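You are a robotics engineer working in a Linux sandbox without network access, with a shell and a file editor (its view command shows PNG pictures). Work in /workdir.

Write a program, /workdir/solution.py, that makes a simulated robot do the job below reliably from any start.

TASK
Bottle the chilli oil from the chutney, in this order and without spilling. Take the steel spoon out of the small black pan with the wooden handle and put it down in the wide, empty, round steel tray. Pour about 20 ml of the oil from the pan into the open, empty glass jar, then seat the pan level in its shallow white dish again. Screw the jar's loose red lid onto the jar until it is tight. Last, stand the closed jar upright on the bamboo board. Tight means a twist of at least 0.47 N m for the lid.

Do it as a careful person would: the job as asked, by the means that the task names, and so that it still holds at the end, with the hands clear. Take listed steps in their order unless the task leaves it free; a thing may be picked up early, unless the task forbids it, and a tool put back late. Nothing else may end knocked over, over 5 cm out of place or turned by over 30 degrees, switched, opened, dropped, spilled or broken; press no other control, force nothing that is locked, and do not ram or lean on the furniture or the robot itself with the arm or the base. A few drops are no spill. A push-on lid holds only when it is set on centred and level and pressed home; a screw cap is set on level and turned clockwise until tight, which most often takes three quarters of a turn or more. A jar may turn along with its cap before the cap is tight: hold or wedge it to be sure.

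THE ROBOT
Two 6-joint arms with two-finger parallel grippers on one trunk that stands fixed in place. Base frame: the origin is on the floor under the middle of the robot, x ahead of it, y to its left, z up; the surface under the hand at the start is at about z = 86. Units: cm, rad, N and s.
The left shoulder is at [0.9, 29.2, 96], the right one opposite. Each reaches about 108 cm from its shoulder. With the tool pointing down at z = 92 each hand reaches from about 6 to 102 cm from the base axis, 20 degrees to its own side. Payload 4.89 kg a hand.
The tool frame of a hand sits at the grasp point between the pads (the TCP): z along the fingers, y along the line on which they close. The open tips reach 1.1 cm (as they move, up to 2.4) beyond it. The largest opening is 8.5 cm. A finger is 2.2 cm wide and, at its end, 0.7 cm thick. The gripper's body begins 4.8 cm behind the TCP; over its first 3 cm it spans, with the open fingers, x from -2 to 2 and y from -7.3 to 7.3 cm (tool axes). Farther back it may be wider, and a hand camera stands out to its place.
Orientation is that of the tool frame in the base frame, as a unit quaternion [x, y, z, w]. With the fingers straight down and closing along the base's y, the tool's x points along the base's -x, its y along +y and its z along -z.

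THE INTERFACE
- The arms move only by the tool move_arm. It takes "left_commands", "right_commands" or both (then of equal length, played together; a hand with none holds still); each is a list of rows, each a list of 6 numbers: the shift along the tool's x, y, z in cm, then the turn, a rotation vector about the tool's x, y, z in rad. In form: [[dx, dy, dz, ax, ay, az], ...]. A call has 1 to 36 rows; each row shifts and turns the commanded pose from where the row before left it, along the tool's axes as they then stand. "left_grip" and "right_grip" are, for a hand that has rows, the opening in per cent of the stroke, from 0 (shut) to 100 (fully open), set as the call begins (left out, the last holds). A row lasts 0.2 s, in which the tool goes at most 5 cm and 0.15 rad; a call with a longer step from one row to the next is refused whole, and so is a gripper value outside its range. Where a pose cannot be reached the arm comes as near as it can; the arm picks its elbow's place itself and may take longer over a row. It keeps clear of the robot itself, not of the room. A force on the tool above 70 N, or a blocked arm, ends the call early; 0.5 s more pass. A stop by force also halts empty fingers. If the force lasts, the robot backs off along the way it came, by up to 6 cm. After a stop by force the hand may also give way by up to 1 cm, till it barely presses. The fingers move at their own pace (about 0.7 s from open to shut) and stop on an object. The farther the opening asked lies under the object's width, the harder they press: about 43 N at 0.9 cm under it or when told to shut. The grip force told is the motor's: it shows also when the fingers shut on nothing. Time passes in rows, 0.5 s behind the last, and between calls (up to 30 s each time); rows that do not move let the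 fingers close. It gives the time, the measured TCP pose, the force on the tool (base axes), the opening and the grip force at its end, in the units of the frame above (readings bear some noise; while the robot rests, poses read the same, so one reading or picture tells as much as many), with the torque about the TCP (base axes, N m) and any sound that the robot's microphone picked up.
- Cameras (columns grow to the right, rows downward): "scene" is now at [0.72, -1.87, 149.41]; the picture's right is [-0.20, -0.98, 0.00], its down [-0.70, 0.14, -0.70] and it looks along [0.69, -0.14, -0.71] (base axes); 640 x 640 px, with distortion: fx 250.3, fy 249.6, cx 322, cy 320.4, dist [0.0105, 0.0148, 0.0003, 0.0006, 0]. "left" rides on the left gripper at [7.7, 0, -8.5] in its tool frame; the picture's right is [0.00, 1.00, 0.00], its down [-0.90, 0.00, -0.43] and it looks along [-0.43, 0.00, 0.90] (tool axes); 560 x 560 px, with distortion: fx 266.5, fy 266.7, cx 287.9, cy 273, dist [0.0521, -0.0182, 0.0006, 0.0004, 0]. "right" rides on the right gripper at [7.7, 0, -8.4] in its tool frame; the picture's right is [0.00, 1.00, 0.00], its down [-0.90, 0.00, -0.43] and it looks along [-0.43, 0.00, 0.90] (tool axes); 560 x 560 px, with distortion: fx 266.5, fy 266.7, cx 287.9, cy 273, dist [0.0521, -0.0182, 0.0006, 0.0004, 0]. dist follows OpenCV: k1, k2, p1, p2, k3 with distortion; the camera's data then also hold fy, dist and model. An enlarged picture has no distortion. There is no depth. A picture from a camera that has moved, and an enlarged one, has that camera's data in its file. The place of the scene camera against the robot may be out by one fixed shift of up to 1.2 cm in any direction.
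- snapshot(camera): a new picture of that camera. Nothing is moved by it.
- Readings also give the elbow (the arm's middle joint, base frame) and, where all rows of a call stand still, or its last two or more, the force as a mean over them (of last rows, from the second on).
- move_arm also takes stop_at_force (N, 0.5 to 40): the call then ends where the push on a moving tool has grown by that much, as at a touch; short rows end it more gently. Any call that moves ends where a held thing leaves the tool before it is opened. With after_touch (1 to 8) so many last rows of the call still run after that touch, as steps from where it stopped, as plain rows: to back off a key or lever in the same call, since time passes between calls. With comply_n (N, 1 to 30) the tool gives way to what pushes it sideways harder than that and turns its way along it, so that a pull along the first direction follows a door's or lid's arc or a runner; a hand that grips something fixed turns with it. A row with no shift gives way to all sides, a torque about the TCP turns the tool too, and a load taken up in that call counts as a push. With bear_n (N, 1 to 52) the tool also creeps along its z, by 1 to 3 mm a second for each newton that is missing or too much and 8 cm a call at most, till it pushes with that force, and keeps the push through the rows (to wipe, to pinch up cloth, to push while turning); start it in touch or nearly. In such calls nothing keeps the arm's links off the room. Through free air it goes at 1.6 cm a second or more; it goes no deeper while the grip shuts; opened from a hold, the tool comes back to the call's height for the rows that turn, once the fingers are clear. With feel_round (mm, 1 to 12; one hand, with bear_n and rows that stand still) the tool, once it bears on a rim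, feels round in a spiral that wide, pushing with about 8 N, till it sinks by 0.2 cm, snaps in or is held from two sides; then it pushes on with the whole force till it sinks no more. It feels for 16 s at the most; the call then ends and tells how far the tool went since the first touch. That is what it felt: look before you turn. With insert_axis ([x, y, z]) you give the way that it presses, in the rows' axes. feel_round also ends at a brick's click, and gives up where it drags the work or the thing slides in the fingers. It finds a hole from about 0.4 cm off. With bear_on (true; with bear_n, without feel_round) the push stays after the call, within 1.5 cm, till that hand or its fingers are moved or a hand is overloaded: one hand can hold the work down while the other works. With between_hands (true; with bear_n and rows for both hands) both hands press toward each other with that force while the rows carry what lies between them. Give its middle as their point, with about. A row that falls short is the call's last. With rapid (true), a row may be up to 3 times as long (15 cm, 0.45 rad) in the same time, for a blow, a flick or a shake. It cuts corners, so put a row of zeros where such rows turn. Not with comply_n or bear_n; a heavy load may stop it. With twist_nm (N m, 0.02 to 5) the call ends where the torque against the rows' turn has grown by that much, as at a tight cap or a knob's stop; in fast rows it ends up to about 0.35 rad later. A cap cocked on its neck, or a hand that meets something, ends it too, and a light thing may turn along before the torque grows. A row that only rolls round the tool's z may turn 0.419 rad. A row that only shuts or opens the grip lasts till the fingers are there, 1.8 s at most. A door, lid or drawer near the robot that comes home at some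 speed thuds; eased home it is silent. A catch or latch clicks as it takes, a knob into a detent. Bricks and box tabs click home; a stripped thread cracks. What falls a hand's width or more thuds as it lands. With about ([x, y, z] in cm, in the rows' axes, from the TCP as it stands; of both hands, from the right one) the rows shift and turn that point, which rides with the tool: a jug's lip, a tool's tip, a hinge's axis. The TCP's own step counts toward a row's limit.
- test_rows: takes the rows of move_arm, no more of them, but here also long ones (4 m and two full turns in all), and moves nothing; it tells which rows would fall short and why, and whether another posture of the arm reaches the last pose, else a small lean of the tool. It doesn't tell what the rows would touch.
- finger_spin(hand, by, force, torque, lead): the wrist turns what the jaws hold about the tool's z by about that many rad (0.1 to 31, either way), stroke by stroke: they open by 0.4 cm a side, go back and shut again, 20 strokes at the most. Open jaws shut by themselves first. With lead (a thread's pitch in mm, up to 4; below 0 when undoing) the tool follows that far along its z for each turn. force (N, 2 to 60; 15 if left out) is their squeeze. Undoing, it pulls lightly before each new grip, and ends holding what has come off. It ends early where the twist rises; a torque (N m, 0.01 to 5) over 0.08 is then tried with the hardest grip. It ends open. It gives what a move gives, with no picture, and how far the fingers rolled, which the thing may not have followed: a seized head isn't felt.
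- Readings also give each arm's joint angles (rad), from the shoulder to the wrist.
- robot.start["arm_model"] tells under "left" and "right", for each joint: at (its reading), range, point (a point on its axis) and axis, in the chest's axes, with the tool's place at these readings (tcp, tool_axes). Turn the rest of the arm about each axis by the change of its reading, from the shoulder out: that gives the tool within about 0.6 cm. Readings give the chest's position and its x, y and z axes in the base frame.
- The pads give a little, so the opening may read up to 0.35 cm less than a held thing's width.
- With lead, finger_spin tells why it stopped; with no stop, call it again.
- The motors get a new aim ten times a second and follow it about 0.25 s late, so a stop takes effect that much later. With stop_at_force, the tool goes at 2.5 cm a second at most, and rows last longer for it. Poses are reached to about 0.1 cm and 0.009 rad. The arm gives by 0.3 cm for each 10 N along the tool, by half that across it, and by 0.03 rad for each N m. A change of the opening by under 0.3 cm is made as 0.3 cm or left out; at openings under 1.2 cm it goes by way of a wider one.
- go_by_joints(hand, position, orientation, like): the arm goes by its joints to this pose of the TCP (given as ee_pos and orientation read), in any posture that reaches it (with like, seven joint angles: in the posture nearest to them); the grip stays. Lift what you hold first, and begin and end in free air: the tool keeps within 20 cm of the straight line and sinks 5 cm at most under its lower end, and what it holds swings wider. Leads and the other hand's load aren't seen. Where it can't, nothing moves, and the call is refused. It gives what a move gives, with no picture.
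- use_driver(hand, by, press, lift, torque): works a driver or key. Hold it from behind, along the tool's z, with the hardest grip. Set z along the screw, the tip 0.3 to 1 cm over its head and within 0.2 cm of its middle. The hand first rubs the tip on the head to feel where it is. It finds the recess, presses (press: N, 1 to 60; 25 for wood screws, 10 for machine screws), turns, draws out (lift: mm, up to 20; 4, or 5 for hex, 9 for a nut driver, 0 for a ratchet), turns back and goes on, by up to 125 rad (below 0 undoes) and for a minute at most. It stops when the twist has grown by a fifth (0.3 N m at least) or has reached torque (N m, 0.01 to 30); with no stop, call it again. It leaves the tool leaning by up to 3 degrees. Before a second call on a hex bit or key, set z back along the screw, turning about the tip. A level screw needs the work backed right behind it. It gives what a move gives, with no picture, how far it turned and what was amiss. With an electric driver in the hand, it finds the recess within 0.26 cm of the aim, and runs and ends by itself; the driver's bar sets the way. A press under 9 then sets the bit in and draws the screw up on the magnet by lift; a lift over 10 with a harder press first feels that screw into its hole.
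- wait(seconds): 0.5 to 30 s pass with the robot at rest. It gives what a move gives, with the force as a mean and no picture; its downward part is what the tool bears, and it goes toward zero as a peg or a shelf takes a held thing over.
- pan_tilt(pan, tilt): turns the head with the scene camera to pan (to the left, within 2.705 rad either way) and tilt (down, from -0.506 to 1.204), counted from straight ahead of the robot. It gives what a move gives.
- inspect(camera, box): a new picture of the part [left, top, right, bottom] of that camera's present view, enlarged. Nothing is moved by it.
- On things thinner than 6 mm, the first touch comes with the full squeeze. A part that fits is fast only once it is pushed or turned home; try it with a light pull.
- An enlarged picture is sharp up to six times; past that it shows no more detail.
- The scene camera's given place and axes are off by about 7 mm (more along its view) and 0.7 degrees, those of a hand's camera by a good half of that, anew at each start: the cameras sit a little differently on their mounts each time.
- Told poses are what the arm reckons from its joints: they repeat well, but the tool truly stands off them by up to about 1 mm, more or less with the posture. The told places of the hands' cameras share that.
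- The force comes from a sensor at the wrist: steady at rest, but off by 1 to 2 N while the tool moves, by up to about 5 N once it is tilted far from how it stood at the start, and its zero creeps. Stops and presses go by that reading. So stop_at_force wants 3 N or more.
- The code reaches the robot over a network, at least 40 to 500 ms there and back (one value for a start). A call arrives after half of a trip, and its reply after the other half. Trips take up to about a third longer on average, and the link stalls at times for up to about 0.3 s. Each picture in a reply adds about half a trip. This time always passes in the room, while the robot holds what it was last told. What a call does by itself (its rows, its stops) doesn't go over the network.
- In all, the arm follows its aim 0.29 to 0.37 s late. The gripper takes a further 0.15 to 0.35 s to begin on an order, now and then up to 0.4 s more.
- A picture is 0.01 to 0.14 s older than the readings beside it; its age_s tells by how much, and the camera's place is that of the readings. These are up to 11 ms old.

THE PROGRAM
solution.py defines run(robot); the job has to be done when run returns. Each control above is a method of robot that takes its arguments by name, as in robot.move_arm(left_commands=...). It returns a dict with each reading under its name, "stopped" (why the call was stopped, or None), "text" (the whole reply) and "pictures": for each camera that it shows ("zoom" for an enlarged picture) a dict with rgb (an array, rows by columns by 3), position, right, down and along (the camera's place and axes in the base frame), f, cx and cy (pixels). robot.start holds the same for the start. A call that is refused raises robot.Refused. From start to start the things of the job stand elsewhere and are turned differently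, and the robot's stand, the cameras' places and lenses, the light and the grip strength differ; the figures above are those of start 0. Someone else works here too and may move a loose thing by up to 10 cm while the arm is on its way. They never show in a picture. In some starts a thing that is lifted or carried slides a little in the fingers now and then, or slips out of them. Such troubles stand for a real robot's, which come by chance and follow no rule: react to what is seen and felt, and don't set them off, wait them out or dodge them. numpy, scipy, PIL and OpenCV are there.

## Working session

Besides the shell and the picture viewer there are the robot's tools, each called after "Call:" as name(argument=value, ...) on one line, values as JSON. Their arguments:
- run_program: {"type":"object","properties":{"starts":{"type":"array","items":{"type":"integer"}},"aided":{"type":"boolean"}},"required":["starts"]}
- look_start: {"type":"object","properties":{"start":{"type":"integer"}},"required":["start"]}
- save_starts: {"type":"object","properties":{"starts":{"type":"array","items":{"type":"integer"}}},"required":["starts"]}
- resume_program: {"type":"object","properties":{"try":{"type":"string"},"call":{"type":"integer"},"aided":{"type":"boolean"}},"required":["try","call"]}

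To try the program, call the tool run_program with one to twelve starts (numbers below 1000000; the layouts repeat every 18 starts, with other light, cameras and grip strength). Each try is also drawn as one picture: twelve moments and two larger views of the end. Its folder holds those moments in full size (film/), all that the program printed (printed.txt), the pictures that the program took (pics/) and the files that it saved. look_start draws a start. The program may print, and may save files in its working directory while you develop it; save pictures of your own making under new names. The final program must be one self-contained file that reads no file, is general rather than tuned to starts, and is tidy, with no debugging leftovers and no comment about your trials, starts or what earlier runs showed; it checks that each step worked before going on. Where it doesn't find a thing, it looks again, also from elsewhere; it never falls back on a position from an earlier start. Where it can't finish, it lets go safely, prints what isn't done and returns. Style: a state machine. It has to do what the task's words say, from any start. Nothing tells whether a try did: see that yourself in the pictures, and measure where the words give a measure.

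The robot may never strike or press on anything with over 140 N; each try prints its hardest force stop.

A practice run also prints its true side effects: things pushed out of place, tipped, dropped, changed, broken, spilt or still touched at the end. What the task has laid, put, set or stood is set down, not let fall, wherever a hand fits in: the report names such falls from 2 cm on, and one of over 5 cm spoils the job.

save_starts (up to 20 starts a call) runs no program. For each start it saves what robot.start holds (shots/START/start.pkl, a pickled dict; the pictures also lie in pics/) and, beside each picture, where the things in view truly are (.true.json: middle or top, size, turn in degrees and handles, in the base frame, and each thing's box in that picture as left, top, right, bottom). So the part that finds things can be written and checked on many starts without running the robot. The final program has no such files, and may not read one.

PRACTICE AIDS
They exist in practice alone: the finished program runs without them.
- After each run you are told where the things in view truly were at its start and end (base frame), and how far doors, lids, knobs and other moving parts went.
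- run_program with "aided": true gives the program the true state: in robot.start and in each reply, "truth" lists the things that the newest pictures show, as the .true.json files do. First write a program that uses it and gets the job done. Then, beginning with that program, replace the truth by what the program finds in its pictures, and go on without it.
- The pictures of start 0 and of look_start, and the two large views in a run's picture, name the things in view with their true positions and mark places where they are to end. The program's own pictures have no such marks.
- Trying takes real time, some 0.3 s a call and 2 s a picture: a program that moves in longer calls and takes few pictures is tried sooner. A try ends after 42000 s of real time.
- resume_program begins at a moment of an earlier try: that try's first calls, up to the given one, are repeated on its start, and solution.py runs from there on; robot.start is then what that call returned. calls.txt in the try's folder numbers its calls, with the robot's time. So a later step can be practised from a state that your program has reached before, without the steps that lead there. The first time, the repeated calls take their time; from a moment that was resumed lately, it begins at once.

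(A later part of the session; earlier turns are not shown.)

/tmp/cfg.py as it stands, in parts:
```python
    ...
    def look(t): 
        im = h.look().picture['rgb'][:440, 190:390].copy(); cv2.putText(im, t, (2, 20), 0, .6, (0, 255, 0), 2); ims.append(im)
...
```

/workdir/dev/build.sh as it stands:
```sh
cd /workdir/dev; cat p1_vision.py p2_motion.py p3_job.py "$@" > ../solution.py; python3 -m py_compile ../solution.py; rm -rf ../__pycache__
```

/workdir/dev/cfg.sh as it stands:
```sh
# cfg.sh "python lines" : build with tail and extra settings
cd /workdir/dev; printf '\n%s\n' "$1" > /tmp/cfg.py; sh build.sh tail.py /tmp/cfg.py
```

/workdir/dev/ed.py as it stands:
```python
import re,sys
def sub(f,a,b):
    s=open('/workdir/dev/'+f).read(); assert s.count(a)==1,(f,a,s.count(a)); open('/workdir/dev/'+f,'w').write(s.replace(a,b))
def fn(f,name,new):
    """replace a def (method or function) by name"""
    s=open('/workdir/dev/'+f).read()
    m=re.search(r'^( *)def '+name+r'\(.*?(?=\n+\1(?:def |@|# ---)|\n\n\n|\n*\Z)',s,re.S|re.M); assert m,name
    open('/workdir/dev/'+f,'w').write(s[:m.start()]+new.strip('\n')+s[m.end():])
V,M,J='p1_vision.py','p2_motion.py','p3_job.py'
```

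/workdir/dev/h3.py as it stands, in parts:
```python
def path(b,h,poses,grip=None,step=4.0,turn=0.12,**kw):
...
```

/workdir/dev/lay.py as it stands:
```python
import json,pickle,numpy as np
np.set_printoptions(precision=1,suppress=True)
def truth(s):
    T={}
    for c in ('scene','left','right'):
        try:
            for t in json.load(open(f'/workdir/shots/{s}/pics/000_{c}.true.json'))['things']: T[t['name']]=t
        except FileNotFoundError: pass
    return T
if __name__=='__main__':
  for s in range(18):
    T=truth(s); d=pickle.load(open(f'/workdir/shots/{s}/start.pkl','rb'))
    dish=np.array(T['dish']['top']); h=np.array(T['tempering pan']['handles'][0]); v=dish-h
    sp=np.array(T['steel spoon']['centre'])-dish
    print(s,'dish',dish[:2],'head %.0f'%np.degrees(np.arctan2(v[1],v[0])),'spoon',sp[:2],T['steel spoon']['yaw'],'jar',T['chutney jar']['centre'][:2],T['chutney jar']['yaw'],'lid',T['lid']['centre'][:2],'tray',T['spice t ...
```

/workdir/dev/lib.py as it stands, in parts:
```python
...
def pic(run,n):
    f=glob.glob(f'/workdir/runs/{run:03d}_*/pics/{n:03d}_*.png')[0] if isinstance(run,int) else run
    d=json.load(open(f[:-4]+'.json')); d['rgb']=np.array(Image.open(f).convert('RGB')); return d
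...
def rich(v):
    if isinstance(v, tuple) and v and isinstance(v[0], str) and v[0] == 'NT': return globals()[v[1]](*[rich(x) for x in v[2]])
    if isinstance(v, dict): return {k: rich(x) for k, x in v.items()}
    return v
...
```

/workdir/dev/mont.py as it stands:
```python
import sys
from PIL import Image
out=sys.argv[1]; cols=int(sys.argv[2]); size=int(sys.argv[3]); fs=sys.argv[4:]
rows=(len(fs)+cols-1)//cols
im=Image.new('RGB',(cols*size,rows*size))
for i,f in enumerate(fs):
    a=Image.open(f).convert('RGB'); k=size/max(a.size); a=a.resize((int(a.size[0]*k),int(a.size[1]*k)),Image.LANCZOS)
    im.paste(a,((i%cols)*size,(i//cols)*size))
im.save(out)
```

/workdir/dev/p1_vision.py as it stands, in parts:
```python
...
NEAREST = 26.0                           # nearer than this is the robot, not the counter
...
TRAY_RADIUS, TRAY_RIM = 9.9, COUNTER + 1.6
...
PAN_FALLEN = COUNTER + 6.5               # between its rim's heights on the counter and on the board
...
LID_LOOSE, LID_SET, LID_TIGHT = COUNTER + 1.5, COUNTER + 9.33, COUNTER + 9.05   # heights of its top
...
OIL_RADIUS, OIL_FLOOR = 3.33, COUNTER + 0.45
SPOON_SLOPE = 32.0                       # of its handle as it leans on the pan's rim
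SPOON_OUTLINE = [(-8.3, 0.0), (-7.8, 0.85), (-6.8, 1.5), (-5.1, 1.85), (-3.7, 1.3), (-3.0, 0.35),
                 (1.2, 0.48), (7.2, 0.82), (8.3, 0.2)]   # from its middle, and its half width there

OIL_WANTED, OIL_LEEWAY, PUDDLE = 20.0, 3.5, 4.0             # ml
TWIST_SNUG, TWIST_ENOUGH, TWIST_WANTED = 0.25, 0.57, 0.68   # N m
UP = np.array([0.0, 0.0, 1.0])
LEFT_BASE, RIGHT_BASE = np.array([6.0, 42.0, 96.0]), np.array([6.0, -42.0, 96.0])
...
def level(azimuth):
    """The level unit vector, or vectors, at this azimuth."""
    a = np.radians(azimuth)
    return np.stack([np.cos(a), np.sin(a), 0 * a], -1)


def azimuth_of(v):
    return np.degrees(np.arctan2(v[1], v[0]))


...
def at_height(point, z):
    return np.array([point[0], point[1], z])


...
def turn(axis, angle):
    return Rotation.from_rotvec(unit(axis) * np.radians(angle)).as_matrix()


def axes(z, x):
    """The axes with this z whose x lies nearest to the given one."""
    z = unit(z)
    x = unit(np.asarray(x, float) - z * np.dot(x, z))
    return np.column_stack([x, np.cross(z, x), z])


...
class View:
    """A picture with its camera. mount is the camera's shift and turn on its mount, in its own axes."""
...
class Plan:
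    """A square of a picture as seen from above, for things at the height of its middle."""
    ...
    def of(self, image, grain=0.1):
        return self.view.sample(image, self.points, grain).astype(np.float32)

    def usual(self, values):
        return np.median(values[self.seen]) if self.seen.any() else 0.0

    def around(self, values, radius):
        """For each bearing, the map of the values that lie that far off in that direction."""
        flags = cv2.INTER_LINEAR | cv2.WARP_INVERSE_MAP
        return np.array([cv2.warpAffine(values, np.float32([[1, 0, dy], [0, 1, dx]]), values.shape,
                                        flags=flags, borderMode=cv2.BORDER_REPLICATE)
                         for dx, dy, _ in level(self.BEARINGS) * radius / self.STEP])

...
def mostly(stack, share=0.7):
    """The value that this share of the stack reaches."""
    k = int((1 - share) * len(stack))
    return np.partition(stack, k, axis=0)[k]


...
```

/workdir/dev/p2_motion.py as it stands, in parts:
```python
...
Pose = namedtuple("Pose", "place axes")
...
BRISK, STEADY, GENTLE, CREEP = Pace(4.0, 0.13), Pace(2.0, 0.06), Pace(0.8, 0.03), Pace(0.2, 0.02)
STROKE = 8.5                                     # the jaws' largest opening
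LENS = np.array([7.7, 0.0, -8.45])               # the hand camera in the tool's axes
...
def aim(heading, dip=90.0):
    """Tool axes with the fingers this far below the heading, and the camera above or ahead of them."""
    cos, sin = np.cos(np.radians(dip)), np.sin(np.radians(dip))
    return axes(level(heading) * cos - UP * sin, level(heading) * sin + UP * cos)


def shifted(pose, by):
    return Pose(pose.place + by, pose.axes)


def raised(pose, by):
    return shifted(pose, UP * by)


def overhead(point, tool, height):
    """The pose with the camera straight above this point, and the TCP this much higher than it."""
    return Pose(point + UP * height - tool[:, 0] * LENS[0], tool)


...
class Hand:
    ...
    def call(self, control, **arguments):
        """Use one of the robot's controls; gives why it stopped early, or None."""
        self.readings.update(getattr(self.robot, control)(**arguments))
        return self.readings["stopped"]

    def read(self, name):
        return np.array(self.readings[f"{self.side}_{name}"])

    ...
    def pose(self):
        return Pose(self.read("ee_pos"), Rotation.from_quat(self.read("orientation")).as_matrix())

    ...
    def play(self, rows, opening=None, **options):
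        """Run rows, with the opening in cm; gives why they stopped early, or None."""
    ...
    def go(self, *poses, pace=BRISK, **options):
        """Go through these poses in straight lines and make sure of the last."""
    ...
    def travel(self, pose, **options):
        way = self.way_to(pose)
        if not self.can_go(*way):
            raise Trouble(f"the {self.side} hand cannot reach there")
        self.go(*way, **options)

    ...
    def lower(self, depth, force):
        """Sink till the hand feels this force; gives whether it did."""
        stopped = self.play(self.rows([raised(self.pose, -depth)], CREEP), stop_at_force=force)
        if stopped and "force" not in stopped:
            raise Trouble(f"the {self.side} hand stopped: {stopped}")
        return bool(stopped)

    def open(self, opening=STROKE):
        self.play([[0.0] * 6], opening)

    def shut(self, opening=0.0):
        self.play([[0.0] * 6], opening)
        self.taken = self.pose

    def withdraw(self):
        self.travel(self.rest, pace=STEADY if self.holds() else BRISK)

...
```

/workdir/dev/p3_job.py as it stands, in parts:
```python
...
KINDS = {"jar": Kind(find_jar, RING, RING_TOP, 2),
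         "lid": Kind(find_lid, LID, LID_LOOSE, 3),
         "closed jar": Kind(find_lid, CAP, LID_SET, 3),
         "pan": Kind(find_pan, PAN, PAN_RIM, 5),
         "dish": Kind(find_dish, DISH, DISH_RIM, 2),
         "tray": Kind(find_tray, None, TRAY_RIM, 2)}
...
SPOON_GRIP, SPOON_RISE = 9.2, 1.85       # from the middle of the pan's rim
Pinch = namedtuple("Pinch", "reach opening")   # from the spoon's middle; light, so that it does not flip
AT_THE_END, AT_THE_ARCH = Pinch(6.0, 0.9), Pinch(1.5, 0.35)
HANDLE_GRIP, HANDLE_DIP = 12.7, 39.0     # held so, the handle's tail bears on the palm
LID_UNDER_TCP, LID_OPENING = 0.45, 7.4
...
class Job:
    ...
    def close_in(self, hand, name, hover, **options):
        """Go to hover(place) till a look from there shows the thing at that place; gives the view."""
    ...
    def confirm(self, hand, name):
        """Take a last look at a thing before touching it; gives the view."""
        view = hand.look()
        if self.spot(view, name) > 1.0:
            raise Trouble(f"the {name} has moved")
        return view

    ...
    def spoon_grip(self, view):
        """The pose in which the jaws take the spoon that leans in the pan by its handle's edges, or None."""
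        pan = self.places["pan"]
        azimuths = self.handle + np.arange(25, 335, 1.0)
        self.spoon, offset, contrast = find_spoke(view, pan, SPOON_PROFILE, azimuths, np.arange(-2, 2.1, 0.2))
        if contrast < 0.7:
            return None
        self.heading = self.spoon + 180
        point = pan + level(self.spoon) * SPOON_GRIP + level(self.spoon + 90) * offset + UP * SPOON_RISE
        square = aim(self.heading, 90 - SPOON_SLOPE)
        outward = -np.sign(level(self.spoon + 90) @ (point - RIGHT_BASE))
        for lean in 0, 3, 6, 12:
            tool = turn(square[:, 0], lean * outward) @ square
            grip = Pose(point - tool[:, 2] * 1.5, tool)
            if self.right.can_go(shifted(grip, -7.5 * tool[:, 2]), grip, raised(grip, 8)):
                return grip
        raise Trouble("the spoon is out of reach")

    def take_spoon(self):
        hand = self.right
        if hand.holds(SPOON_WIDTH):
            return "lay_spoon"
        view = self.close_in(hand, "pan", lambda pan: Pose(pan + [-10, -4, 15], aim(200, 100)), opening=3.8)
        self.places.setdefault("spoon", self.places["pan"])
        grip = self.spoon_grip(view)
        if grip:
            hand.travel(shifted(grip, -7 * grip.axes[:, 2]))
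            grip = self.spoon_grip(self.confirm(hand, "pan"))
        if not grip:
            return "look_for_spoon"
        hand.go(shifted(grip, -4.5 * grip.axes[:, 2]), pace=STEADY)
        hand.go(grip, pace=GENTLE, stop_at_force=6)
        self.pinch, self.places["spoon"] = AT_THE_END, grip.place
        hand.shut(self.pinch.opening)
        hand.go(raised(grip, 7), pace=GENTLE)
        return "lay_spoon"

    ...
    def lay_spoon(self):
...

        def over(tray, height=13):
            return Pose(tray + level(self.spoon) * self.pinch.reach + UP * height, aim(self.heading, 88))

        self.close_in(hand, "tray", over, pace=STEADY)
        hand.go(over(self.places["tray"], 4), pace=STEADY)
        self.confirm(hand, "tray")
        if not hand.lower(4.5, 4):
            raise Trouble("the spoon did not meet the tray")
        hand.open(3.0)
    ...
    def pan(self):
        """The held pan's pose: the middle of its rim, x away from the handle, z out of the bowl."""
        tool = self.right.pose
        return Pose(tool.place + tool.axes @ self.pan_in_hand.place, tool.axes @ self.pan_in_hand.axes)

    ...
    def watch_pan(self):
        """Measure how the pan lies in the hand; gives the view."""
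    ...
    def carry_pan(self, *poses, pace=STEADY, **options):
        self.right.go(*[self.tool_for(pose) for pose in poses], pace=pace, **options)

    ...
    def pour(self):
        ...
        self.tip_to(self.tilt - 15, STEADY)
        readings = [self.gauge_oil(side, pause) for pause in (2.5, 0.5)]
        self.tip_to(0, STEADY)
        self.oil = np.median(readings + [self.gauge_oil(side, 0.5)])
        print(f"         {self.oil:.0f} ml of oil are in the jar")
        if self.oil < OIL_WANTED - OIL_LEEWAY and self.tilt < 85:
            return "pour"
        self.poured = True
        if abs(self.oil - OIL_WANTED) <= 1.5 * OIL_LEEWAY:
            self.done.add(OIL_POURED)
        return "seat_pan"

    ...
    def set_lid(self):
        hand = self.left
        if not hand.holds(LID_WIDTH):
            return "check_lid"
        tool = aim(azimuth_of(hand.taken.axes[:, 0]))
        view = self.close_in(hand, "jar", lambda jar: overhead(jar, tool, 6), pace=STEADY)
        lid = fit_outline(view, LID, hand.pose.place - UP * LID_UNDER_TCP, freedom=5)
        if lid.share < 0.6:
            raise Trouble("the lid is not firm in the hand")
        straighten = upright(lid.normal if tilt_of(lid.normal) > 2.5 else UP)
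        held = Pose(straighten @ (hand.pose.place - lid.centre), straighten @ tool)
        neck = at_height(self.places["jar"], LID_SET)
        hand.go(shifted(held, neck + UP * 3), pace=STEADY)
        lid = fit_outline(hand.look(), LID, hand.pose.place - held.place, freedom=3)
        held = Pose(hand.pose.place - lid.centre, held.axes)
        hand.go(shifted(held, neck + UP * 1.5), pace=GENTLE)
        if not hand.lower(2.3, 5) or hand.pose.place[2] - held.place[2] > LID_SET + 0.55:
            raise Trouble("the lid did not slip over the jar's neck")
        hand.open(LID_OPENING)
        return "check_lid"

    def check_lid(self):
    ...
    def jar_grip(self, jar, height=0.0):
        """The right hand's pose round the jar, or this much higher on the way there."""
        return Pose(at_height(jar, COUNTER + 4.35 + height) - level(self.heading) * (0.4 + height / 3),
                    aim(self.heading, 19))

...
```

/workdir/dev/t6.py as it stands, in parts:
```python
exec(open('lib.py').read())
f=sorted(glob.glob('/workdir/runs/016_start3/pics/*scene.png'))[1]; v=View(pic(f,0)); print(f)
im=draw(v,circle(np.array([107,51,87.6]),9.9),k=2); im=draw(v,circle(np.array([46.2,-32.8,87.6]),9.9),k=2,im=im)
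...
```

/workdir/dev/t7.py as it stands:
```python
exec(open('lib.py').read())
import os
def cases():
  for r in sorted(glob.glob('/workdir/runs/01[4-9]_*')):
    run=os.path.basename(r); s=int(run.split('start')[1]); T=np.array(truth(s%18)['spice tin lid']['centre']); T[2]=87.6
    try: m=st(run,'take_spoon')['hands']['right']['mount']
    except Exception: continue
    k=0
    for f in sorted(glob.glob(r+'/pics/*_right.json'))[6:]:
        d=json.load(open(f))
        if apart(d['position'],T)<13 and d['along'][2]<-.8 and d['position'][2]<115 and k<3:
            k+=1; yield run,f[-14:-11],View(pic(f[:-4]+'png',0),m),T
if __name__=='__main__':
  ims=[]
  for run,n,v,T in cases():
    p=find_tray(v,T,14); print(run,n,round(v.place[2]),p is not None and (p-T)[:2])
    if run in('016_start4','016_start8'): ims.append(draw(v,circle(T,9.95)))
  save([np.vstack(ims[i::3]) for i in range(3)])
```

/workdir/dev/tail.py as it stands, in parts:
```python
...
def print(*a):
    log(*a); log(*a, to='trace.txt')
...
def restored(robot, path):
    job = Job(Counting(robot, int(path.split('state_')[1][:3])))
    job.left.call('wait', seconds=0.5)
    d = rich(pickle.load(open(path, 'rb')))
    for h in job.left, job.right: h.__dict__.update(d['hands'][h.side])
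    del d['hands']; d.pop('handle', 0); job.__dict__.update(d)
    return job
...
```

View /workdir/runs/017_start4/m.png

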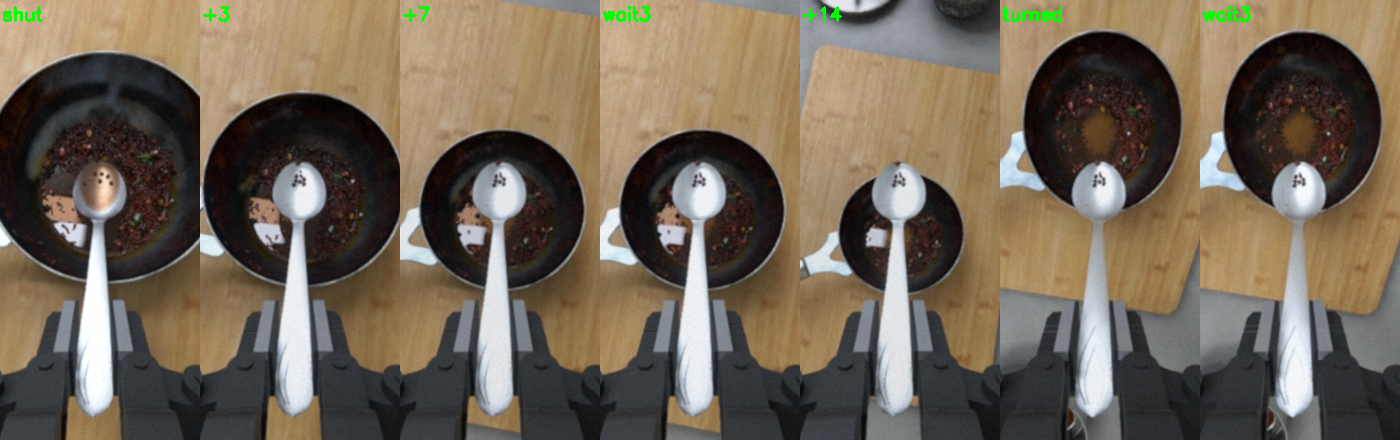

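```bash
cd /workdir/dev; cat > /tmp/e.py <<'EOF'
exec(open('/workdir/dev/ed.py').read())
sub(J,'''Pinch = namedtuple("Pinch", "reach opening")   # from the spoon's middle; light, so that it does not flip
AT_THE_END, AT_THE_ARCH = Pinch(6.0, 0.9), Pinch(1.5, 0.35)
''','''SPOON_DIP, PADS = 58.0, 1.5              # the tool's dip on the leaning spoon; how far beyond the TCP it is held
# Where the spoon is held, from its middle; an opening so light that it does not flip; the dip that lays it down.
Pinch = namedtuple("Pinch", "reach opening dip")
AT_THE_END, AT_THE_ARCH = Pinch(6.0, 0.9, 45.0), Pinch(1.5, 0.35, 88.0)
''')
sub(V,'''SPOON_SLOPE = 32.0                       # of its handle as it leans on the pan's rim
''','')
sub(J,"square = aim(self.heading, 90 - SPOON_SLOPE)","straight = aim(self.heading, SPOON_DIP)")
sub(J,"tool = turn(square[:, 0], lean * outward) @ square","tool = turn(straight[:, 0], lean * outward) @ straight")
sub(J,"grip = Pose(point - tool[:, 2] * 1.5, tool)","grip = Pose(point - tool[:, 2] * PADS, tool)")
sub(J,'''        def over(tray, height=13):
            return Pose(tray + level(self.spoon) * self.pinch.reach + UP * height, aim(self.heading, 88))

        self.close_in(hand, "tray", over, pace=STEADY)
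        hand.go(over(self.places["tray"], 4), pace=STEADY)
        self.confirm(hand, "tray")
        if not hand.lower(4.5, 4):
''','''        tool = aim(self.heading, self.pinch.dip)
        over = Pose(level(self.spoon) * self.pinch.reach - tool[:, 2] * PADS + UP * 5, tool)
        self.close_in(hand, "tray", lambda tray: overhead(tray + level(self.heading + 180) * 6, tool, 15), pace=STEADY)
        hand.go(shifted(over, self.places["tray"]), pace=STEADY)
        self.confirm(hand, "tray")
        if not hand.lower(6.5, 4):
''')
sub(J,'''            return "look_for_spoon"

        tool =''','''            return "look_for_spoon"
        tool =''')
sub(M,"return Pose(point + UP * height - tool[:, 0] * LENS[0], tool)","return Pose(point + UP * height - tool @ LENS * [1, 1, 0], tool)")
sub(J,'''        if not hand.lower(2.3, 5) or hand.pose.place[2] - held.place[2] > LID_SET + 0.55:
''','''        hand.lower(2.3, 5)
        if hand.pose.place[2] - held.place[2] > LID_SET + 0.55:
            hand.play([[0.0] * 6], bear_n=6, feel_round=3)
        if abs(hand.pose.place[2] - held.place[2] - LID_SET) > 0.55:
''')
EOF
python3 /tmp/e.py; cat > t9.py <<'EOF'
exec(open('lib.py').read())
import os
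last={}
def best(self,score,reach,least):
    within=(np.abs(self.points-self.middle).max(-1)<=reach)&(self.points[...,0]>NEAREST)
    last['s']=np.where(self.seen&within,score,-9); last['p']=self.points
Plan.best=best
fs=[(os.path.basename(r),int(r.split('start')[1]),sorted(glob.glob(r+'/pics/*scene.png'))[1]) for r in sorted(glob.glob('/workdir/runs/01[4-9]_*')+glob.glob('/workdir/runs/0[2-9]?_*')) if len(glob.glob(r+'/pics/*scene.png'))>1 and glob.glob(r+'/state_000*')]
if len(sys.argv)>2: fs=fs[int(sys.argv[2]):]
for name in sys.argv[1].split(','):
  for run,s,f in fs:
    v=View(pic(f,0)); T=truth(s%18)
    t={'tray':T['spice tin lid']['centre'],'jar':T['chutney jar']['centre'],'lid':T['lid']['centre'],'pan':T['dish']['top']}[name]
    KINDS[name].find(v,np.array([55,0,KINDS[name].height]),52)
    S,P=last['s'],last['p']; near=np.hypot(P[...,0]-t[0],P[...,1]-t[1])<7
    o=np.where(near,-9,S); i=np.unravel_index(o.argmax(),o.shape)
    print(name,run[1:],'%.2f/%.2f'%(S[near].max(),o.max()),P[i][:2].round().astype(int),end=' | ')
  print()
EOF
python3 t9.py tray,jar,lid,pan | sed 's/_start/s/g; s/| [a-z]* /| /g'
```

```text
tray 14s0 0.33/0.17 [82 43] | 14s1 0.39/0.17 [94 50] | 14s2 0.30/0.16 [88 45] | 14s5 0.42/0.19 [107  51] | 14s6 0.34/0.14 [90 49] | 14s7 0.25/0.15 [80 42] | 15s0 0.33/0.17 [82 43] | 15s5 0.42/0.19 [107  51] | 15s7 0.25/0.15 [80 42] | 16s10 0.46/0.16 [84 43] | 16s3 0.38/0.39 [107  51] | 16s4 0.39/0.16 [85 44] | 16s8 0.39/0.17 [99 46] | 
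jar 14s0 0.16/0.00 [84  0] | 14s1 0.23/0.00 [ 66 -27] | 14s2 0.13/0.00 [ 40 -18] | 14s5 0.30/0.00 [71  5] | 14s6 0.10/0.00 [38 -3] | 14s7 0.20/0.00 [ 67 -36] | 15s0 0.16/0.00 [84  0] | 15s5 0.30/0.00 [71  5] | 15s7 0.20/0.00 [ 67 -36] | 16s10 0.15/0.01 [ 80 -38] | 16s3 0.20/0.00 [ 71 -39] | 16s4 0.23/0.00 [74 33] | 16s8 0.23/0.01 [ 52 -38] | 
lid 14s0 0.86/0.02 [74 -7] | 14s1 0.95/0.02 [66  7] | 14s2 0.96/0.02 [79  9] | 14s5 0.94/0.03 [75 -8] | 14s6 0.90/0.02 [81 12] | 14s7 0.94/0.02 [ 89 -14] | 15s0 0.86/0.01 [74 -7] | 15s5 0.94/0.03 [75 -8] | 15s7 0.94/0.02 [ 89 -14] | 16s10 0.91/0.02 [76  6] | 16s3 0.95/0.01 [54 -2] | 16s4 1.01/0.03 [ 67 -16] | 16s8 0.95/0.01 [54 -9] | 
pan 14s0 1.09/0.46 [ 73 -48] | 14s1 1.19/0.34 [ 72 -44] | 14s2 0.99/0.48 [ 74 -51] | 14s5 1.39/0.51 [ 76 -50] | 14s6 0.95/0.28 [ 76 -46] | 14s7 1.11/0.47 [ 73 -52] | 15s0 1.09/0.46 [ 73 -48] | 15s5 1.39/0.51 [ 76 -50] | 15s7 1.11/0.47 [ 73 -52] | 16s10 1.23/0.50 [ 74 -50] | 16s3 1.19/0.34 [ 80 -52] | 16s4 1.16/0.55 [ 72 -49] | 16s8 1.31/0.51 [ 73 -51] | 
```

```bash
cd /workdir/dev; cat > /tmp/e.py <<'EOF'
exec(open('/workdir/dev/ed.py').read())
fn(V,'find_tray','''
def find_tray(view, near, reach):
    """A wide round rim with nothing coloured, dark or speckled inside."""
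    plan = Plan(view, near, reach + 11)
    light, yellow, red = plan.of(view.light), plan.of(view.yellow), plan.of(view.red)
    rings = np.array([plan.around(light, TRAY_RADIUS + d) for d in (-0.5, -0.25, 0.0, 0.25, 0.5)])
    rim = np.minimum(np.ptp(rings, axis=0), 0.4)
    colour = np.abs(yellow - plan.usual(yellow)) + np.abs(red - plan.usual(red))
    dark = np.maximum(plan.usual(light) - light - 0.3, 0)
    speckles = np.abs(light - cv2.blur(light, (9, 9)))
    return plan.best(mostly(rim) + rim.mean(0) - cv2.blur(4 * colour + dark + 2 * speckles, (45, 45)), reach, 0.1)
''')
EOF
python3 /tmp/e.py; python3 t9.py tray | sed 's/_start/s/g; s/| [a-z]* /| /g'; cat > t8.py <<'EOF'
from t7 import *
b=Plan.best
def best(self,score,reach,least):
    p=b(self,score,reach,-9); print('%.2f'%score[(self.points==p).all(-1)][0],end=' '); return p
Plan.best=best
for run,n,v,T in cases():
    print((find_tray(v,T,14)-T)[:2].round(1),end=' | ')
EOF
python3 t8.py
```

```text
tray 14s0 0.31/0.10 [100 -47] | 14s1 0.38/0.09 [ 99 -48] | 14s2 0.29/0.08 [100 -52] | 14s5 0.41/0.09 [57 12] | 14s6 0.33/0.06 [49 18] | 14s7 0.24/0.10 [104   0] | 15s0 0.32/0.10 [100 -47] | 15s5 0.41/0.09 [57 12] | 15s7 0.24/0.10 [104   0] | 16s10 0.44/0.07 [58 10] | 16s3 0.38/0.12 [91 52] | 16s4 0.38/0.10 [ 95 -48] | 16s8 0.38/0.08 [ 98 -51] | 
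0.62 [0.2 0.2] | 0.17 [0.  1.8] | 0.51 [0.  0.8] | 0.58 [0. 0.] | 0.22 [-0.2 -0.2] | 0.46 [0.  0.2] | 0.49 [ 0.5 -0.2] | 0.47 [0.5 0. ] | 0.16 [0.  0.8] | 0.60 [ 0.2 -0.2] | 0.21 [0.5 0.2] | 0.52 [0.2 0.2] | 0.61 [0.5 0. ] | 0.20 [0.  1.2] | 0.49 [0.  0.8] | 0.58 [0.2 0. ] | 0.18 [0.  0.5] | 0.49 [0.2 0.2] | 0.54 [-0.2  0.2] | 0.57 [0.2 0.2] | 0.27 [0.2 0.5] | 0.52 [ 0.2 -0.2] | 0.21 [-0.2  1. ] | 0.56 [0.  0.5] | 0.61 [ 0.  -0.2] | 0.22 [-0.2  1.2] | 0.53 [-0.2  0.8] | 0.61 [0.2 0.2] | 0.25 [-0.2  0.5] | 0.59 [-0.2  0.8] | 
```

```bash
cd /workdir/runs; for r in 016_start4 016_start8 016_start10 015_start7 015_start0; do echo $r $(grep -E 'oil_in_jar|fit_outline pan 5|ml of oil' $r/trace.txt | awk '/oil_in_jar/{printf "%.1f ", $2} /pan 5/{for(i=1;i<=NF;i++) if($i=="tilt" && $(i+1)>20) printf "[%.0f] ", $(i+1)} /ml of oil/{printf "=> %s; ", $1}'); done; ls 016_start4/pics | grep zoom.png | tr '\n' ' '
```

```text
016_start4 [24] 0.0 [27] 0.0 [31] 0.0 [34] 0.0 [38] 0.0 [42] 0.0 [45] 11.2 9.1 [49] 11.8 [51] 17.4 16.7 [52] 23.0 16.0 16.0 16.0 => 16; [46] 20.9 19.5 19.5 19.5 => 20;
016_start8 [24] 0.0 [28] 0.0 [31] 0.0 [34] 0.0 [38] 0.0 [42] 0.0 [45] 9.8 10.4 [49] 16.7 16.0 [51] 18.1 18.8 [52] 20.2 18.8 18.8 18.8 => 19;
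016_start10 [24] 0.0 [28] 0.0 [31] 0.0 [35] 0.0 [38] 0.0 [42] 0.0 [45] 8.4 11.8 11.2 [48] 13.9 14.6 [51] 18.8 20.2 19.5 19.5 19.5 => 20;
015_start7 [24] 0.0 [27] 0.0 [31] 0.0 [35] 0.0 [38] 0.0 [42] 0.0 [45] 11.2 11.2 [49] 13.9 14.6 [51] 18.1 17.4 [52] 18.8 [53] 21.6 20.2 20.2 20.2 => 20;
015_start0 [24] 0.0 [28] 0.0 [31] 0.0 [35] 0.0 [38] 0.0 [41] 0.0 [45] 9.8 11.2 12.5 13.2 [49] 15.3 16.0 [50] 16.0 [51] 18.8 19.5 [53] 20.2 20.2 20.2 20.2 => 20;
016_zoom.png 019_zoom.png 023_zoom.png 026_zoom.png 038_zoom.png 041_zoom.png 045_zoom.png 048_zoom.png 127_zoom.png 132_zoom.png 136_zoom.png 141_zoom.png 145_zoom.png 149_zoom.png 154_zoom.png 156_zoom.png 160_zoom.png 165_zoom.png 167_zoom.png 171_zoom.png 175_zoom.png 177_zoom.png 180_zoom.png 190_zoom.png 194_zoom.png 196_zoom.png 199_zoom.png 
```

```bash
cd /workdir/dev; ls /workdir/runs/016_start8/state_*choose*; cat > /tmp/x.py <<'EOF'
def run(robot):
    np.set_printoptions(precision=2, suppress=True, linewidth=200)
    job = restored(robot, glob.glob('/workdir/runs/016_start8/state_*choose*')[0]); h = job.right
    job.left.withdraw()
    jar = job.places['jar']; job.heading = azimuth_of(jar - RIGHT_BASE)
    h.travel(job.jar_grip(jar, 12), opening=STROKE); h.go(job.jar_grip(jar, 6), job.jar_grip(jar), pace=GENTLE); h.shut()
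    h.go(raised(h.pose, 16), pace=STEADY)
    h.go(Pose(h.pose.place, aim(job.heading, 5)), pace=STEADY)
    h.play([[0, 0, 0, 0, 0, -0.08]] * 34)
    h.call('wait', seconds=20)
    h.look()
EOF
sh cfg.sh "$(cat /tmp/x.py)"
```

```text
/workdir/runs/016_start8/state_175_choose_stand.pkl
```

Call:
resume_program(try="016_start8", call=175)

```text
start 8: the program crashed; ended at 216 s after 1 calls; force stops 0; side effects: none; picture: runs/018_start8/film.png
truly, at the start (base frame, cm): steel spoon middle [82.7, -5.0, 93.0], turned -84.0 degrees; spice tin lid middle [48.7, -27.9, 86.8], turned -79.0 degrees; tempering pan middle [76.2, -1.9, 91.7], turned -90.0 degrees; chutney jar middle [48.7, -9.3, 90.4], turned 92.0 degrees; dish top [82.4, 0.4, 88.6], turned -90.0 degrees; bamboo board middle [81.3, 3.5, 86.9], turned -94.0 degrees; lid middle [52.0, 22.0, 86.7], turned -90.0 degrees
truly, at the end (base frame, cm): steel spoon middle [48.5, -28.2, 87.1], turned -80.0 degrees; spice tin lid middle [48.6, -27.5, 86.8], turned -79.0 degrees; tempering pan middle [76.3, -1.6, 91.7], turned -92.0 degrees; chutney jar middle [48.7, -9.3, 90.4], turned 92.0 degrees; dish top [82.4, 0.4, 88.6], turned -90.0 degrees; bamboo board middle [81.3, 3.5, 86.9], turned -94.0 degrees; lid middle [52.0, 22.0, 86.7], turned -90.0 degrees; rock salt cup middle [70.3, -41.5, 88.2], turned -90.0 degrees; turmeric cup middle [74.2, -36.1, 88.2], turned -90.0 degrees; flowered dish middle [82.4, 0.4, 89.2], turned -90.0 degrees; round spice tin middle [76.0, -41.5, 88.6], turned -90.0 degrees; split gram cup middle [74.2, -46.9, 88.2], turned -90.0 degrees; chilli flakes cup middle [80.6, -38.1, 88.2], turned -90.0 degrees; cumin seeds cup middle [80.6, -44.9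, 88.2], turned -90.0 degrees; garlic clove middle [71.4, 37.3, 87.0], turned -90.0 degrees; garlic clove middle [68.2, 39.2, 87.0], turned -142.0 degrees
truly, parts that move: small burner knob turns from 0 (shut) to 160 (open) degrees: 0 at the start, 0 to 0 on the way, 0 at the end; right counter cupboard door turns from 0 (shut) to 94 (open) degrees: 0 at the start, 0 to 0 on the way, 0 at the end; left counter cupboard door turns from 0 (shut) to 94 (open) degrees: 0 at the start, 0 to 0 on the way, 0 at the end
Traceback (most recent call last):
  File "solution.py", line 1329, in run
    job = restored(robot, glob.glob('/workdir/runs/016_start8/state_*choose*')[0]); h = job.right
  File "solution.py", line 1312, in restored
    d = rich(pickle.load(open(path, 'rb')))
  File "solution.py", line 1307, in rich
    if isinstance(v, dict) and not isinstance(v, Counter): return {k: rich(x) for k, x in v.items()}
                                                                      ~~~~^^^
  File "solution.py", line 1306, in rich
    if isinstance(v, tuple) and v and isinstance(v[0], str) and v[0] == 'NT': return globals()[v[1]](*[rich(x) for x in v[2]])
                                                                                     ~~~~~~~~~~~~~~~^^^^^^^^^^^^^^^^^^^^^^^^^^
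TypeError: Pinch.__new__() missing 1 required positional argument: 'dip'
```

```bash
cd /workdir/dev; cat > /tmp/e.py <<'EOF'
exec(open('/workdir/dev/ed.py').read())
for f in 'tail.py','lib.py':
    sub(f,"return globals()[v[1]](*[rich(x) for x in v[2]])","return globals()[v[1]](*([rich(x) for x in v[2]] + [45.0] * 3)[:len(globals()[v[1]]._fields)])")
EOF
python3 /tmp/e.py; cat /tmp/x.py | head -3; sh cfg.sh "$(cat /tmp/x.py)"
```

```text
def run(robot):
    np.set_printoptions(precision=2, suppress=True, linewidth=200)
    job = restored(robot, glob.glob('/workdir/runs/016_start8/state_*choose*')[0]); h = job.right
```

Call:
resume_program(try="016_start8", call=175)

```text
start 8: the program ran to its end; ended at 262 s after 12 calls; force stops 0; side effects: chutney jar tipped; spilled 19 ml or g; chutney jar is still touched; something was spilt; picture: runs/019_start8/film.png
truly, at the start (base frame, cm): steel spoon middle [82.7, -5.0, 93.0], turned -84.0 degrees; spice tin lid middle [48.7, -27.9, 86.8], turned -79.0 degrees; tempering pan middle [76.2, -1.9, 91.7], turned -90.0 degrees; chutney jar middle [48.7, -9.3, 90.4], turned 92.0 degrees; dish top [82.4, 0.4, 88.6], turned -90.0 degrees; bamboo board middle [81.3, 3.5, 86.9], turned -94.0 degrees; lid middle [52.0, 22.0, 86.7], turned -90.0 degrees
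truly, at the end (base frame, cm): steel spoon middle [48.5, -28.2, 87.1], turned -80.0 degrees; spice tin lid middle [48.6, -27.5, 86.8], turned -79.0 degrees; tempering pan middle [76.3, -1.6, 91.7], turned -92.0 degrees; chutney jar middle [48.6, -9.1, 106.1], turned -16.0 degrees; bamboo board middle [81.3, 3.5, 86.9], turned -94.0 degrees; lid middle [52.0, 22.0, 86.7], turned -90.0 degrees; flowered dish middle [82.4, 0.4, 89.2], turned -90.0 degrees; turmeric cup middle [74.2, -36.1, 88.2], turned -90.0 degrees; rock salt cup middle [70.3, -41.5, 88.2], turned -90.0 degrees; garlic clove middle [68.2, 39.2, 87.0], turned -142.0 degrees
truly, parts that move: left counter cupboard door turns from 0 (shut) to 94 (open) degrees: 0 at the start, 0 to 0 on the way, 0 at the end
```

```bash
cd /workdir/dev; cat > /tmp/e.py <<'EOF'
exec(open('/workdir/dev/ed.py').read())
sub(V,"OIL_WANTED, OIL_LEEWAY, PUDDLE = 20.0, 3.5, 4.0 ","OIL_WANTED, OIL_LEEWAY, PUDDLE = 20.0, 2.0, 4.0 ")
sub(J,"<= 1.5 * OIL_LEEWAY","<= 2 * OIL_LEEWAY")
EOF
python3 /tmp/e.py; ls /workdir/runs/016_start8/state_*pour*; sh cfg.sh "RESUME=('016_start8/state_101','pour'); DROPS=[('pour',1,0.25,2.0)]; STOP='watch_jar'"; grep -A4 -m1 ' pour' /workdir/runs/016_start8/trace.txt | cut -c1-140
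```

```text
/workdir/runs/016_start8/state_102_pour.pkl
  132 s  pour
       places {'pan': [82.3, 0.0, 94.0], 'jar': [48.6, -9.2, 93.3], 'lid': [52.0, 22.8, 87.5], 'tray': [48.5, -27.2, 87.6], 'spoon': [83.2, 
       105 138.2 R 18 [ 44.02 -21.61 101.02] F [-0.7  3.1 -7.9] Tz -0.37 w 2.36 27.9 
       fit_outline pan 5 [ 52.83 -13.58 101.95] d [ 0.04  0.05 -0.01] tilt 0.15 share 1.0
       fit_outline ring 2 [48.61 -9.04 93.27] d [-0.02  0.12  0.  ] tilt 0.0 share 0.49
```

```bash
cd /workdir/dev; sh cfg.sh "RESUME=('016_start8/state_102','pour'); DROPS=[('pour',1,0.2,2.0)]; STOP='watch_jar'"
```

```text
(no output)
```

Call:
resume_program(try="016_start8", call=102)

```text
start 8: the program ran to its end; ended at 196 s after 63 calls; force stops 0; side effects: spilled 5 ml or g; something was spilt; picture: runs/020_start8/film.png
truly, at the start (base frame, cm): steel spoon middle [82.7, -5.0, 93.0], turned -84.0 degrees; spice tin lid middle [48.7, -27.9, 86.8], turned -79.0 degrees; tempering pan middle [76.2, -1.9, 91.7], turned -90.0 degrees; chutney jar middle [48.7, -9.3, 90.4], turned 92.0 degrees; dish top [82.4, 0.4, 88.6], turned -90.0 degrees; bamboo board middle [81.3, 3.5, 86.9], turned -94.0 degrees; lid middle [52.0, 22.0, 86.7], turned -90.0 degrees
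truly, at the end (base frame, cm): steel spoon middle [48.5, -28.2, 87.1], turned -80.0 degrees; spice tin lid middle [48.6, -27.5, 86.8], turned -79.0 degrees; tempering pan middle [65.6, -6.6, 90.4], turned -99.0 degrees; chutney jar middle [48.7, -9.3, 90.4], turned 93.0 degrees; bamboo board middle [81.3, 3.5, 86.9], turned -94.0 degrees; rock salt cup middle [70.3, -41.5, 88.2], turned -90.0 degrees; turmeric cup middle [74.2, -36.1, 88.2], turned -90.0 degrees; round spice tin middle [76.0, -41.5, 88.6], turned -90.0 degrees; split gram cup middle [74.2, -46.9, 88.2], turned -90.0 degrees; chilli flakes cup middle [80.6, -38.1, 88.2], turned -90.0 degrees; cumin seeds cup middle [80.6, -44.9, 88.2], turned -90.0 degrees; lid middle [52.0, 22.0, 86.7], turned -90.0 degrees; garlic clove middle [68.2, 39.2, 87.0], turned -142.0 degrees
truly, parts that move: small burner knob turns from 0 (shut) to 160 (open) degrees: 0 at the start, 0 to 0 on the way, 0 at the end; right counter cupboard door turns from 0 (shut) to 94 (open) degrees: 0 at the start, 0 to 0 on the way, 0 at the end; left counter cupboard door turns from 0 (shut) to 94 (open) degrees: 0 at the start, 0 to 0 on the way, 0 at the end
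```

```bash
cd /workdir/runs; d=$(ls -d 0* | tail -1); grep -v places $d/trace.txt | cut -c1-135 | head -50
```

```text
  133 s  pour
   DROP at [ 68.38  -6.99 101.01]
         the right hand stopped: dropped on purpose
  140 s  pour
  141 s  take_pan
       113 144.7 R 5 [ 59.37 -11.54 101.43] F [-1.3  2.  -3.7] Tz -0.3 w 4.71 0.1 
       fit_outline pan 2 [71.62 -5.69 92.5 ] d [-0.2  -0.45  0.  ] tilt 0.0 share 0.42
       fit_outline pan 5 [71.49 -5.76 93.73] d [-0.13 -0.07  1.23] tilt 10.56 share 1.0
       find_handle 197.64
       117 146.9 R 5 [ 49.35 -12.81  98.52] F [-0.2  3.3 -4.6] Tz -0.45 w 4.71 0.1 
       fit_outline pan 2 [70.5  -6.21 93.73] d [-0.49  0.04  0.  ] tilt 0.0 share 0.3
       fit_outline pan 5 [71.42 -5.83 93.7 ] d [ 0.92  0.39 -0.03] tilt 10.07 share 1.0
       find_handle 197.91
       119 149.1 R 6 [59.64 -9.66 95.47] F [-1.4  2.7 -5.7] Tz -0.43 w 4.71 0.2 
       fit_outline pan 2 [70.94 -5.99 93.7 ] d [0.28 0.08 0.  ] tilt 0.0 share 0.35
       fit_outline pan 5 [71.44 -5.78 93.74] d [0.49 0.21 0.04] tilt 10.23 share 0.99
       find_handle 197.9
       121 150.7 R 7 [59.65 -9.65 95.26] F [-1.3  2.8 -2.6] Tz -0.44 w 4.71 0.0 stopped in row 2 (right hand): the force on the tool ch
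         the right hand stopped: stopped in row 2 (right hand): the force on the tool changed by as much as was asked; the commanded po
  151 s  take_pan
       125 154.5 R 6 [ 49.39 -13.04  98.49] F [-0.7  2.1 -4.7] Tz -0.35 w 4.71 0.0 
       fit_outline pan 2 [70.37 -6.08 93.74] d [-0.56  0.2   0.  ] tilt 0.0 share 0.33
       fit_outline pan 5 [71.4  -5.83 93.72] d [ 1.03  0.25 -0.02] tilt 9.91 share 1.0
       find_handle 197.67
       127 156.8 R 6 [59.58 -9.59 95.5 ] F [-1.   2.7 -5.8] Tz -0.43 w 4.71 0.1 
       fit_outline pan 2 [70.85 -5.9  93.72] d [0.2  0.18 0.  ] tilt 0.0 share 0.29
       fit_outline pan 5 [71.43 -5.78 93.71] d [ 0.58  0.12 -0.01] tilt 10.2 share 0.99
       find_handle 197.9
       129 158.3 R 7 [59.68 -9.58 95.28] F [-1.3  2.3 -4. ] Tz -0.38 w 4.71 0.1 stopped in row 2 (right hand): the force on the tool ch
         the right hand stopped: stopped in row 2 (right hand): the force on the tool changed by as much as was asked; the commanded po
  158 s  take_pan
       133 162.2 R 6 [ 49.42 -13.03  98.46] F [-1.4  2.9 -4.6] Tz -0.45 w 4.71 0.0 
       fit_outline pan 2 [70.51 -6.08 93.71] d [-0.67 -0.05  0.  ] tilt 0.0 share 0.31
       fit_outline pan 5 [71.41 -5.79 93.73] d [0.9  0.29 0.02] tilt 9.85 share 1.0
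       find_handle 197.92
       135 164.4 R 6 [59.67 -9.64 95.57] F [-1.3  2.4 -4.9] Tz -0.41 w 4.71 0.1 
       fit_outline pan 2 [70.82 -5.85 93.73] d [0.16 0.19 0.  ] tilt 0.0 share 0.24
       fit_outline pan 5 [71.44 -5.77 93.74] d [0.62 0.08 0.  ] tilt 10.09 share 1.0
       find_handle 197.91
       137 166.1 R 7 [59.63 -9.61 95.23] F [-1.9  2.7 -3.7] Tz -0.44 w 4.71 0.1 stopped in row 2 (right hand): the force on the tool ch
         the right hand stopped: stopped in row 2 (right hand): the force on the tool changed by as much as was asked; the commanded po
  166 s  take_pan
       141 169.9 R 6 [ 49.43 -12.92  98.56] F [-1.   3.1 -3.9] Tz -0.47 w 4.71 0.0 
       fit_outline pan 2 [70.51 -6.2  93.74] d [-0.67 -0.18  0.  ] tilt 0.0 share 0.32
       fit_outline pan 5 [71.41 -5.83 93.72] d [ 0.9   0.37 -0.02] tilt 9.8 share 1.0
       find_handle 197.67
       143 172.1 R 6 [59.57 -9.62 95.58] F [-1.5  2.  -4.5] Tz -0.35 w 4.71 0.1 
       fit_outline pan 2 [70.92 -6.22 93.72] d [ 0.26 -0.15  0.  ] tilt 0.0 share 0.33
       fit_outline pan 5 [71.46 -5.79 93.69] d [ 0.53  0.43 -0.03] tilt 10.06 share 0.99
       find_handle 197.65
```

```bash
cd /workdir/dev; d=/workdir/runs/020_start8; ls $d/film $d/pics | tr '\n' ' '; python3 mont.py /tmp/m.png 3 500 $(ls $d/pics/*right.png | sed -n 2,4p) $d/film/0[234]*
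```

```text
/workdir/runs/020_start8/film: 00_0s.png 01_15s.png 02_35s.png 03_47s.png 04_66s.png 05_81s.png 06_102s.png 07_116s.png 08_138s.png 09_155s.png 10_183s.png 11_196s.png  /workdir/runs/020_start8/pics: 125_left.json 125_left.png 135_right.json 135_right.png 140_right.json 140_right.png 142_right.json 142_right.png 149_right.json 149_right.png 151_right.json 151_right.png 157_right.json 157_right.png 160_right.json 160_right.png 166_right.json 166_right.png 168_right.json 168_right.png 175_right.json 175_right.png 177_right.json 177_right.png 184_right.json 184_right.png 186_right.json 186_right.png 
```

View /tmp/m.png

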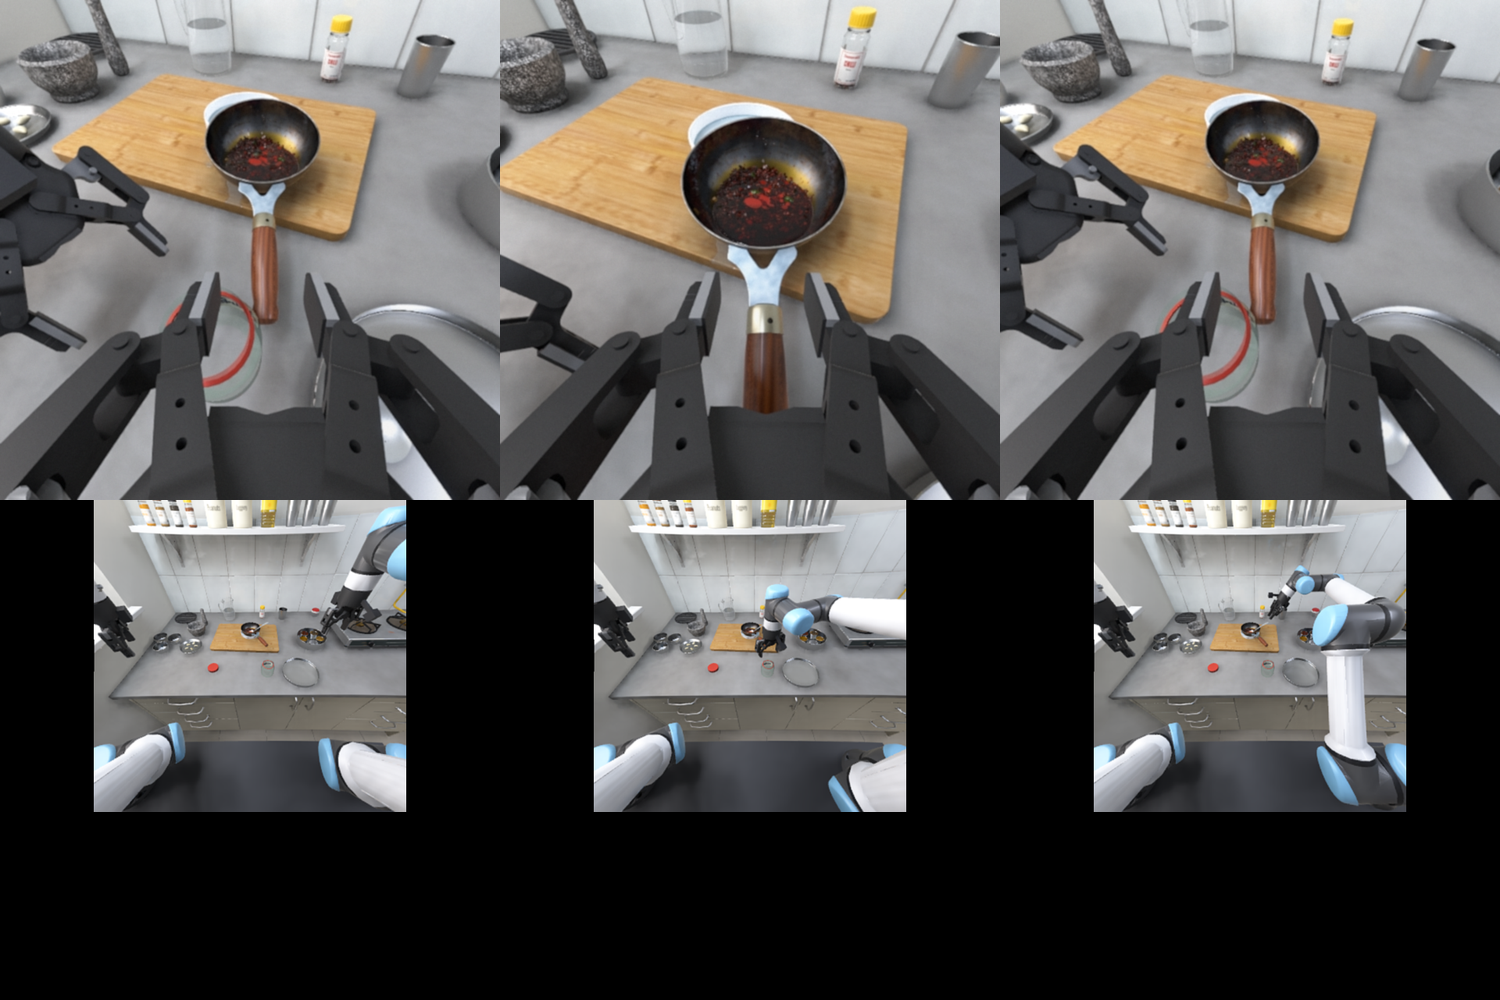

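```bash
cd /workdir/dev; cat > xdrop.py <<'EOF'
def run(robot):
    np.set_printoptions(precision=2, suppress=True, linewidth=200)
    job = restored(robot, glob.glob('/workdir/runs/016_start8/state_102*')[0]); h = job.right
    job.carry_pan(raised(job.seat, H)); job.watch_pan()
    job.carry_pan(shifted(raised(job.seat, H), level(AZ) * D)); job.watch_pan()
    h.play([[0.0] * 6] * 2, 4.4); h.shut(); h.call('wait', seconds=2)
    job.places["pan"], job.pan_axes = at_height(job.pan.place, PAN_FALLEN), axes(UP, job.pan.axes[:, 0])
    job.close_in(h, "pan", job.handle_view, opening=4.7)
    print(job.places['pan'], job.pan_axes[:, 2], job.handle)
EOF
sh cfg.sh "$(cat xdrop.py)
H, AZ, D = 2.8, 205, 5"; grep -h 'outline dish' /workdir/runs/01[56]*/trace.txt | cut -c1-120
```

```text
       fit_outline dish 2 [82.64  0.46 90.6 ] d [0.14 0.44 0.  ] tilt 0.0 share 0.45
       fit_outline dish 2 [77.37  0.5  90.6 ] d [0.26 0.31 0.  ] tilt 0.0 share 0.47
       fit_outline dish 2 [82.47  0.45 90.6 ] d [0.06 0.5  0.  ] tilt 0.0 share 0.44
       fit_outline dish 2 [82.36  0.51 90.6 ] d [0.12 0.45 0.  ] tilt 0.0 share 0.47
       fit_outline dish 2 [82.37  0.54 90.6 ] d [0.1  0.52 0.  ] tilt 0.0 share 0.43
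```

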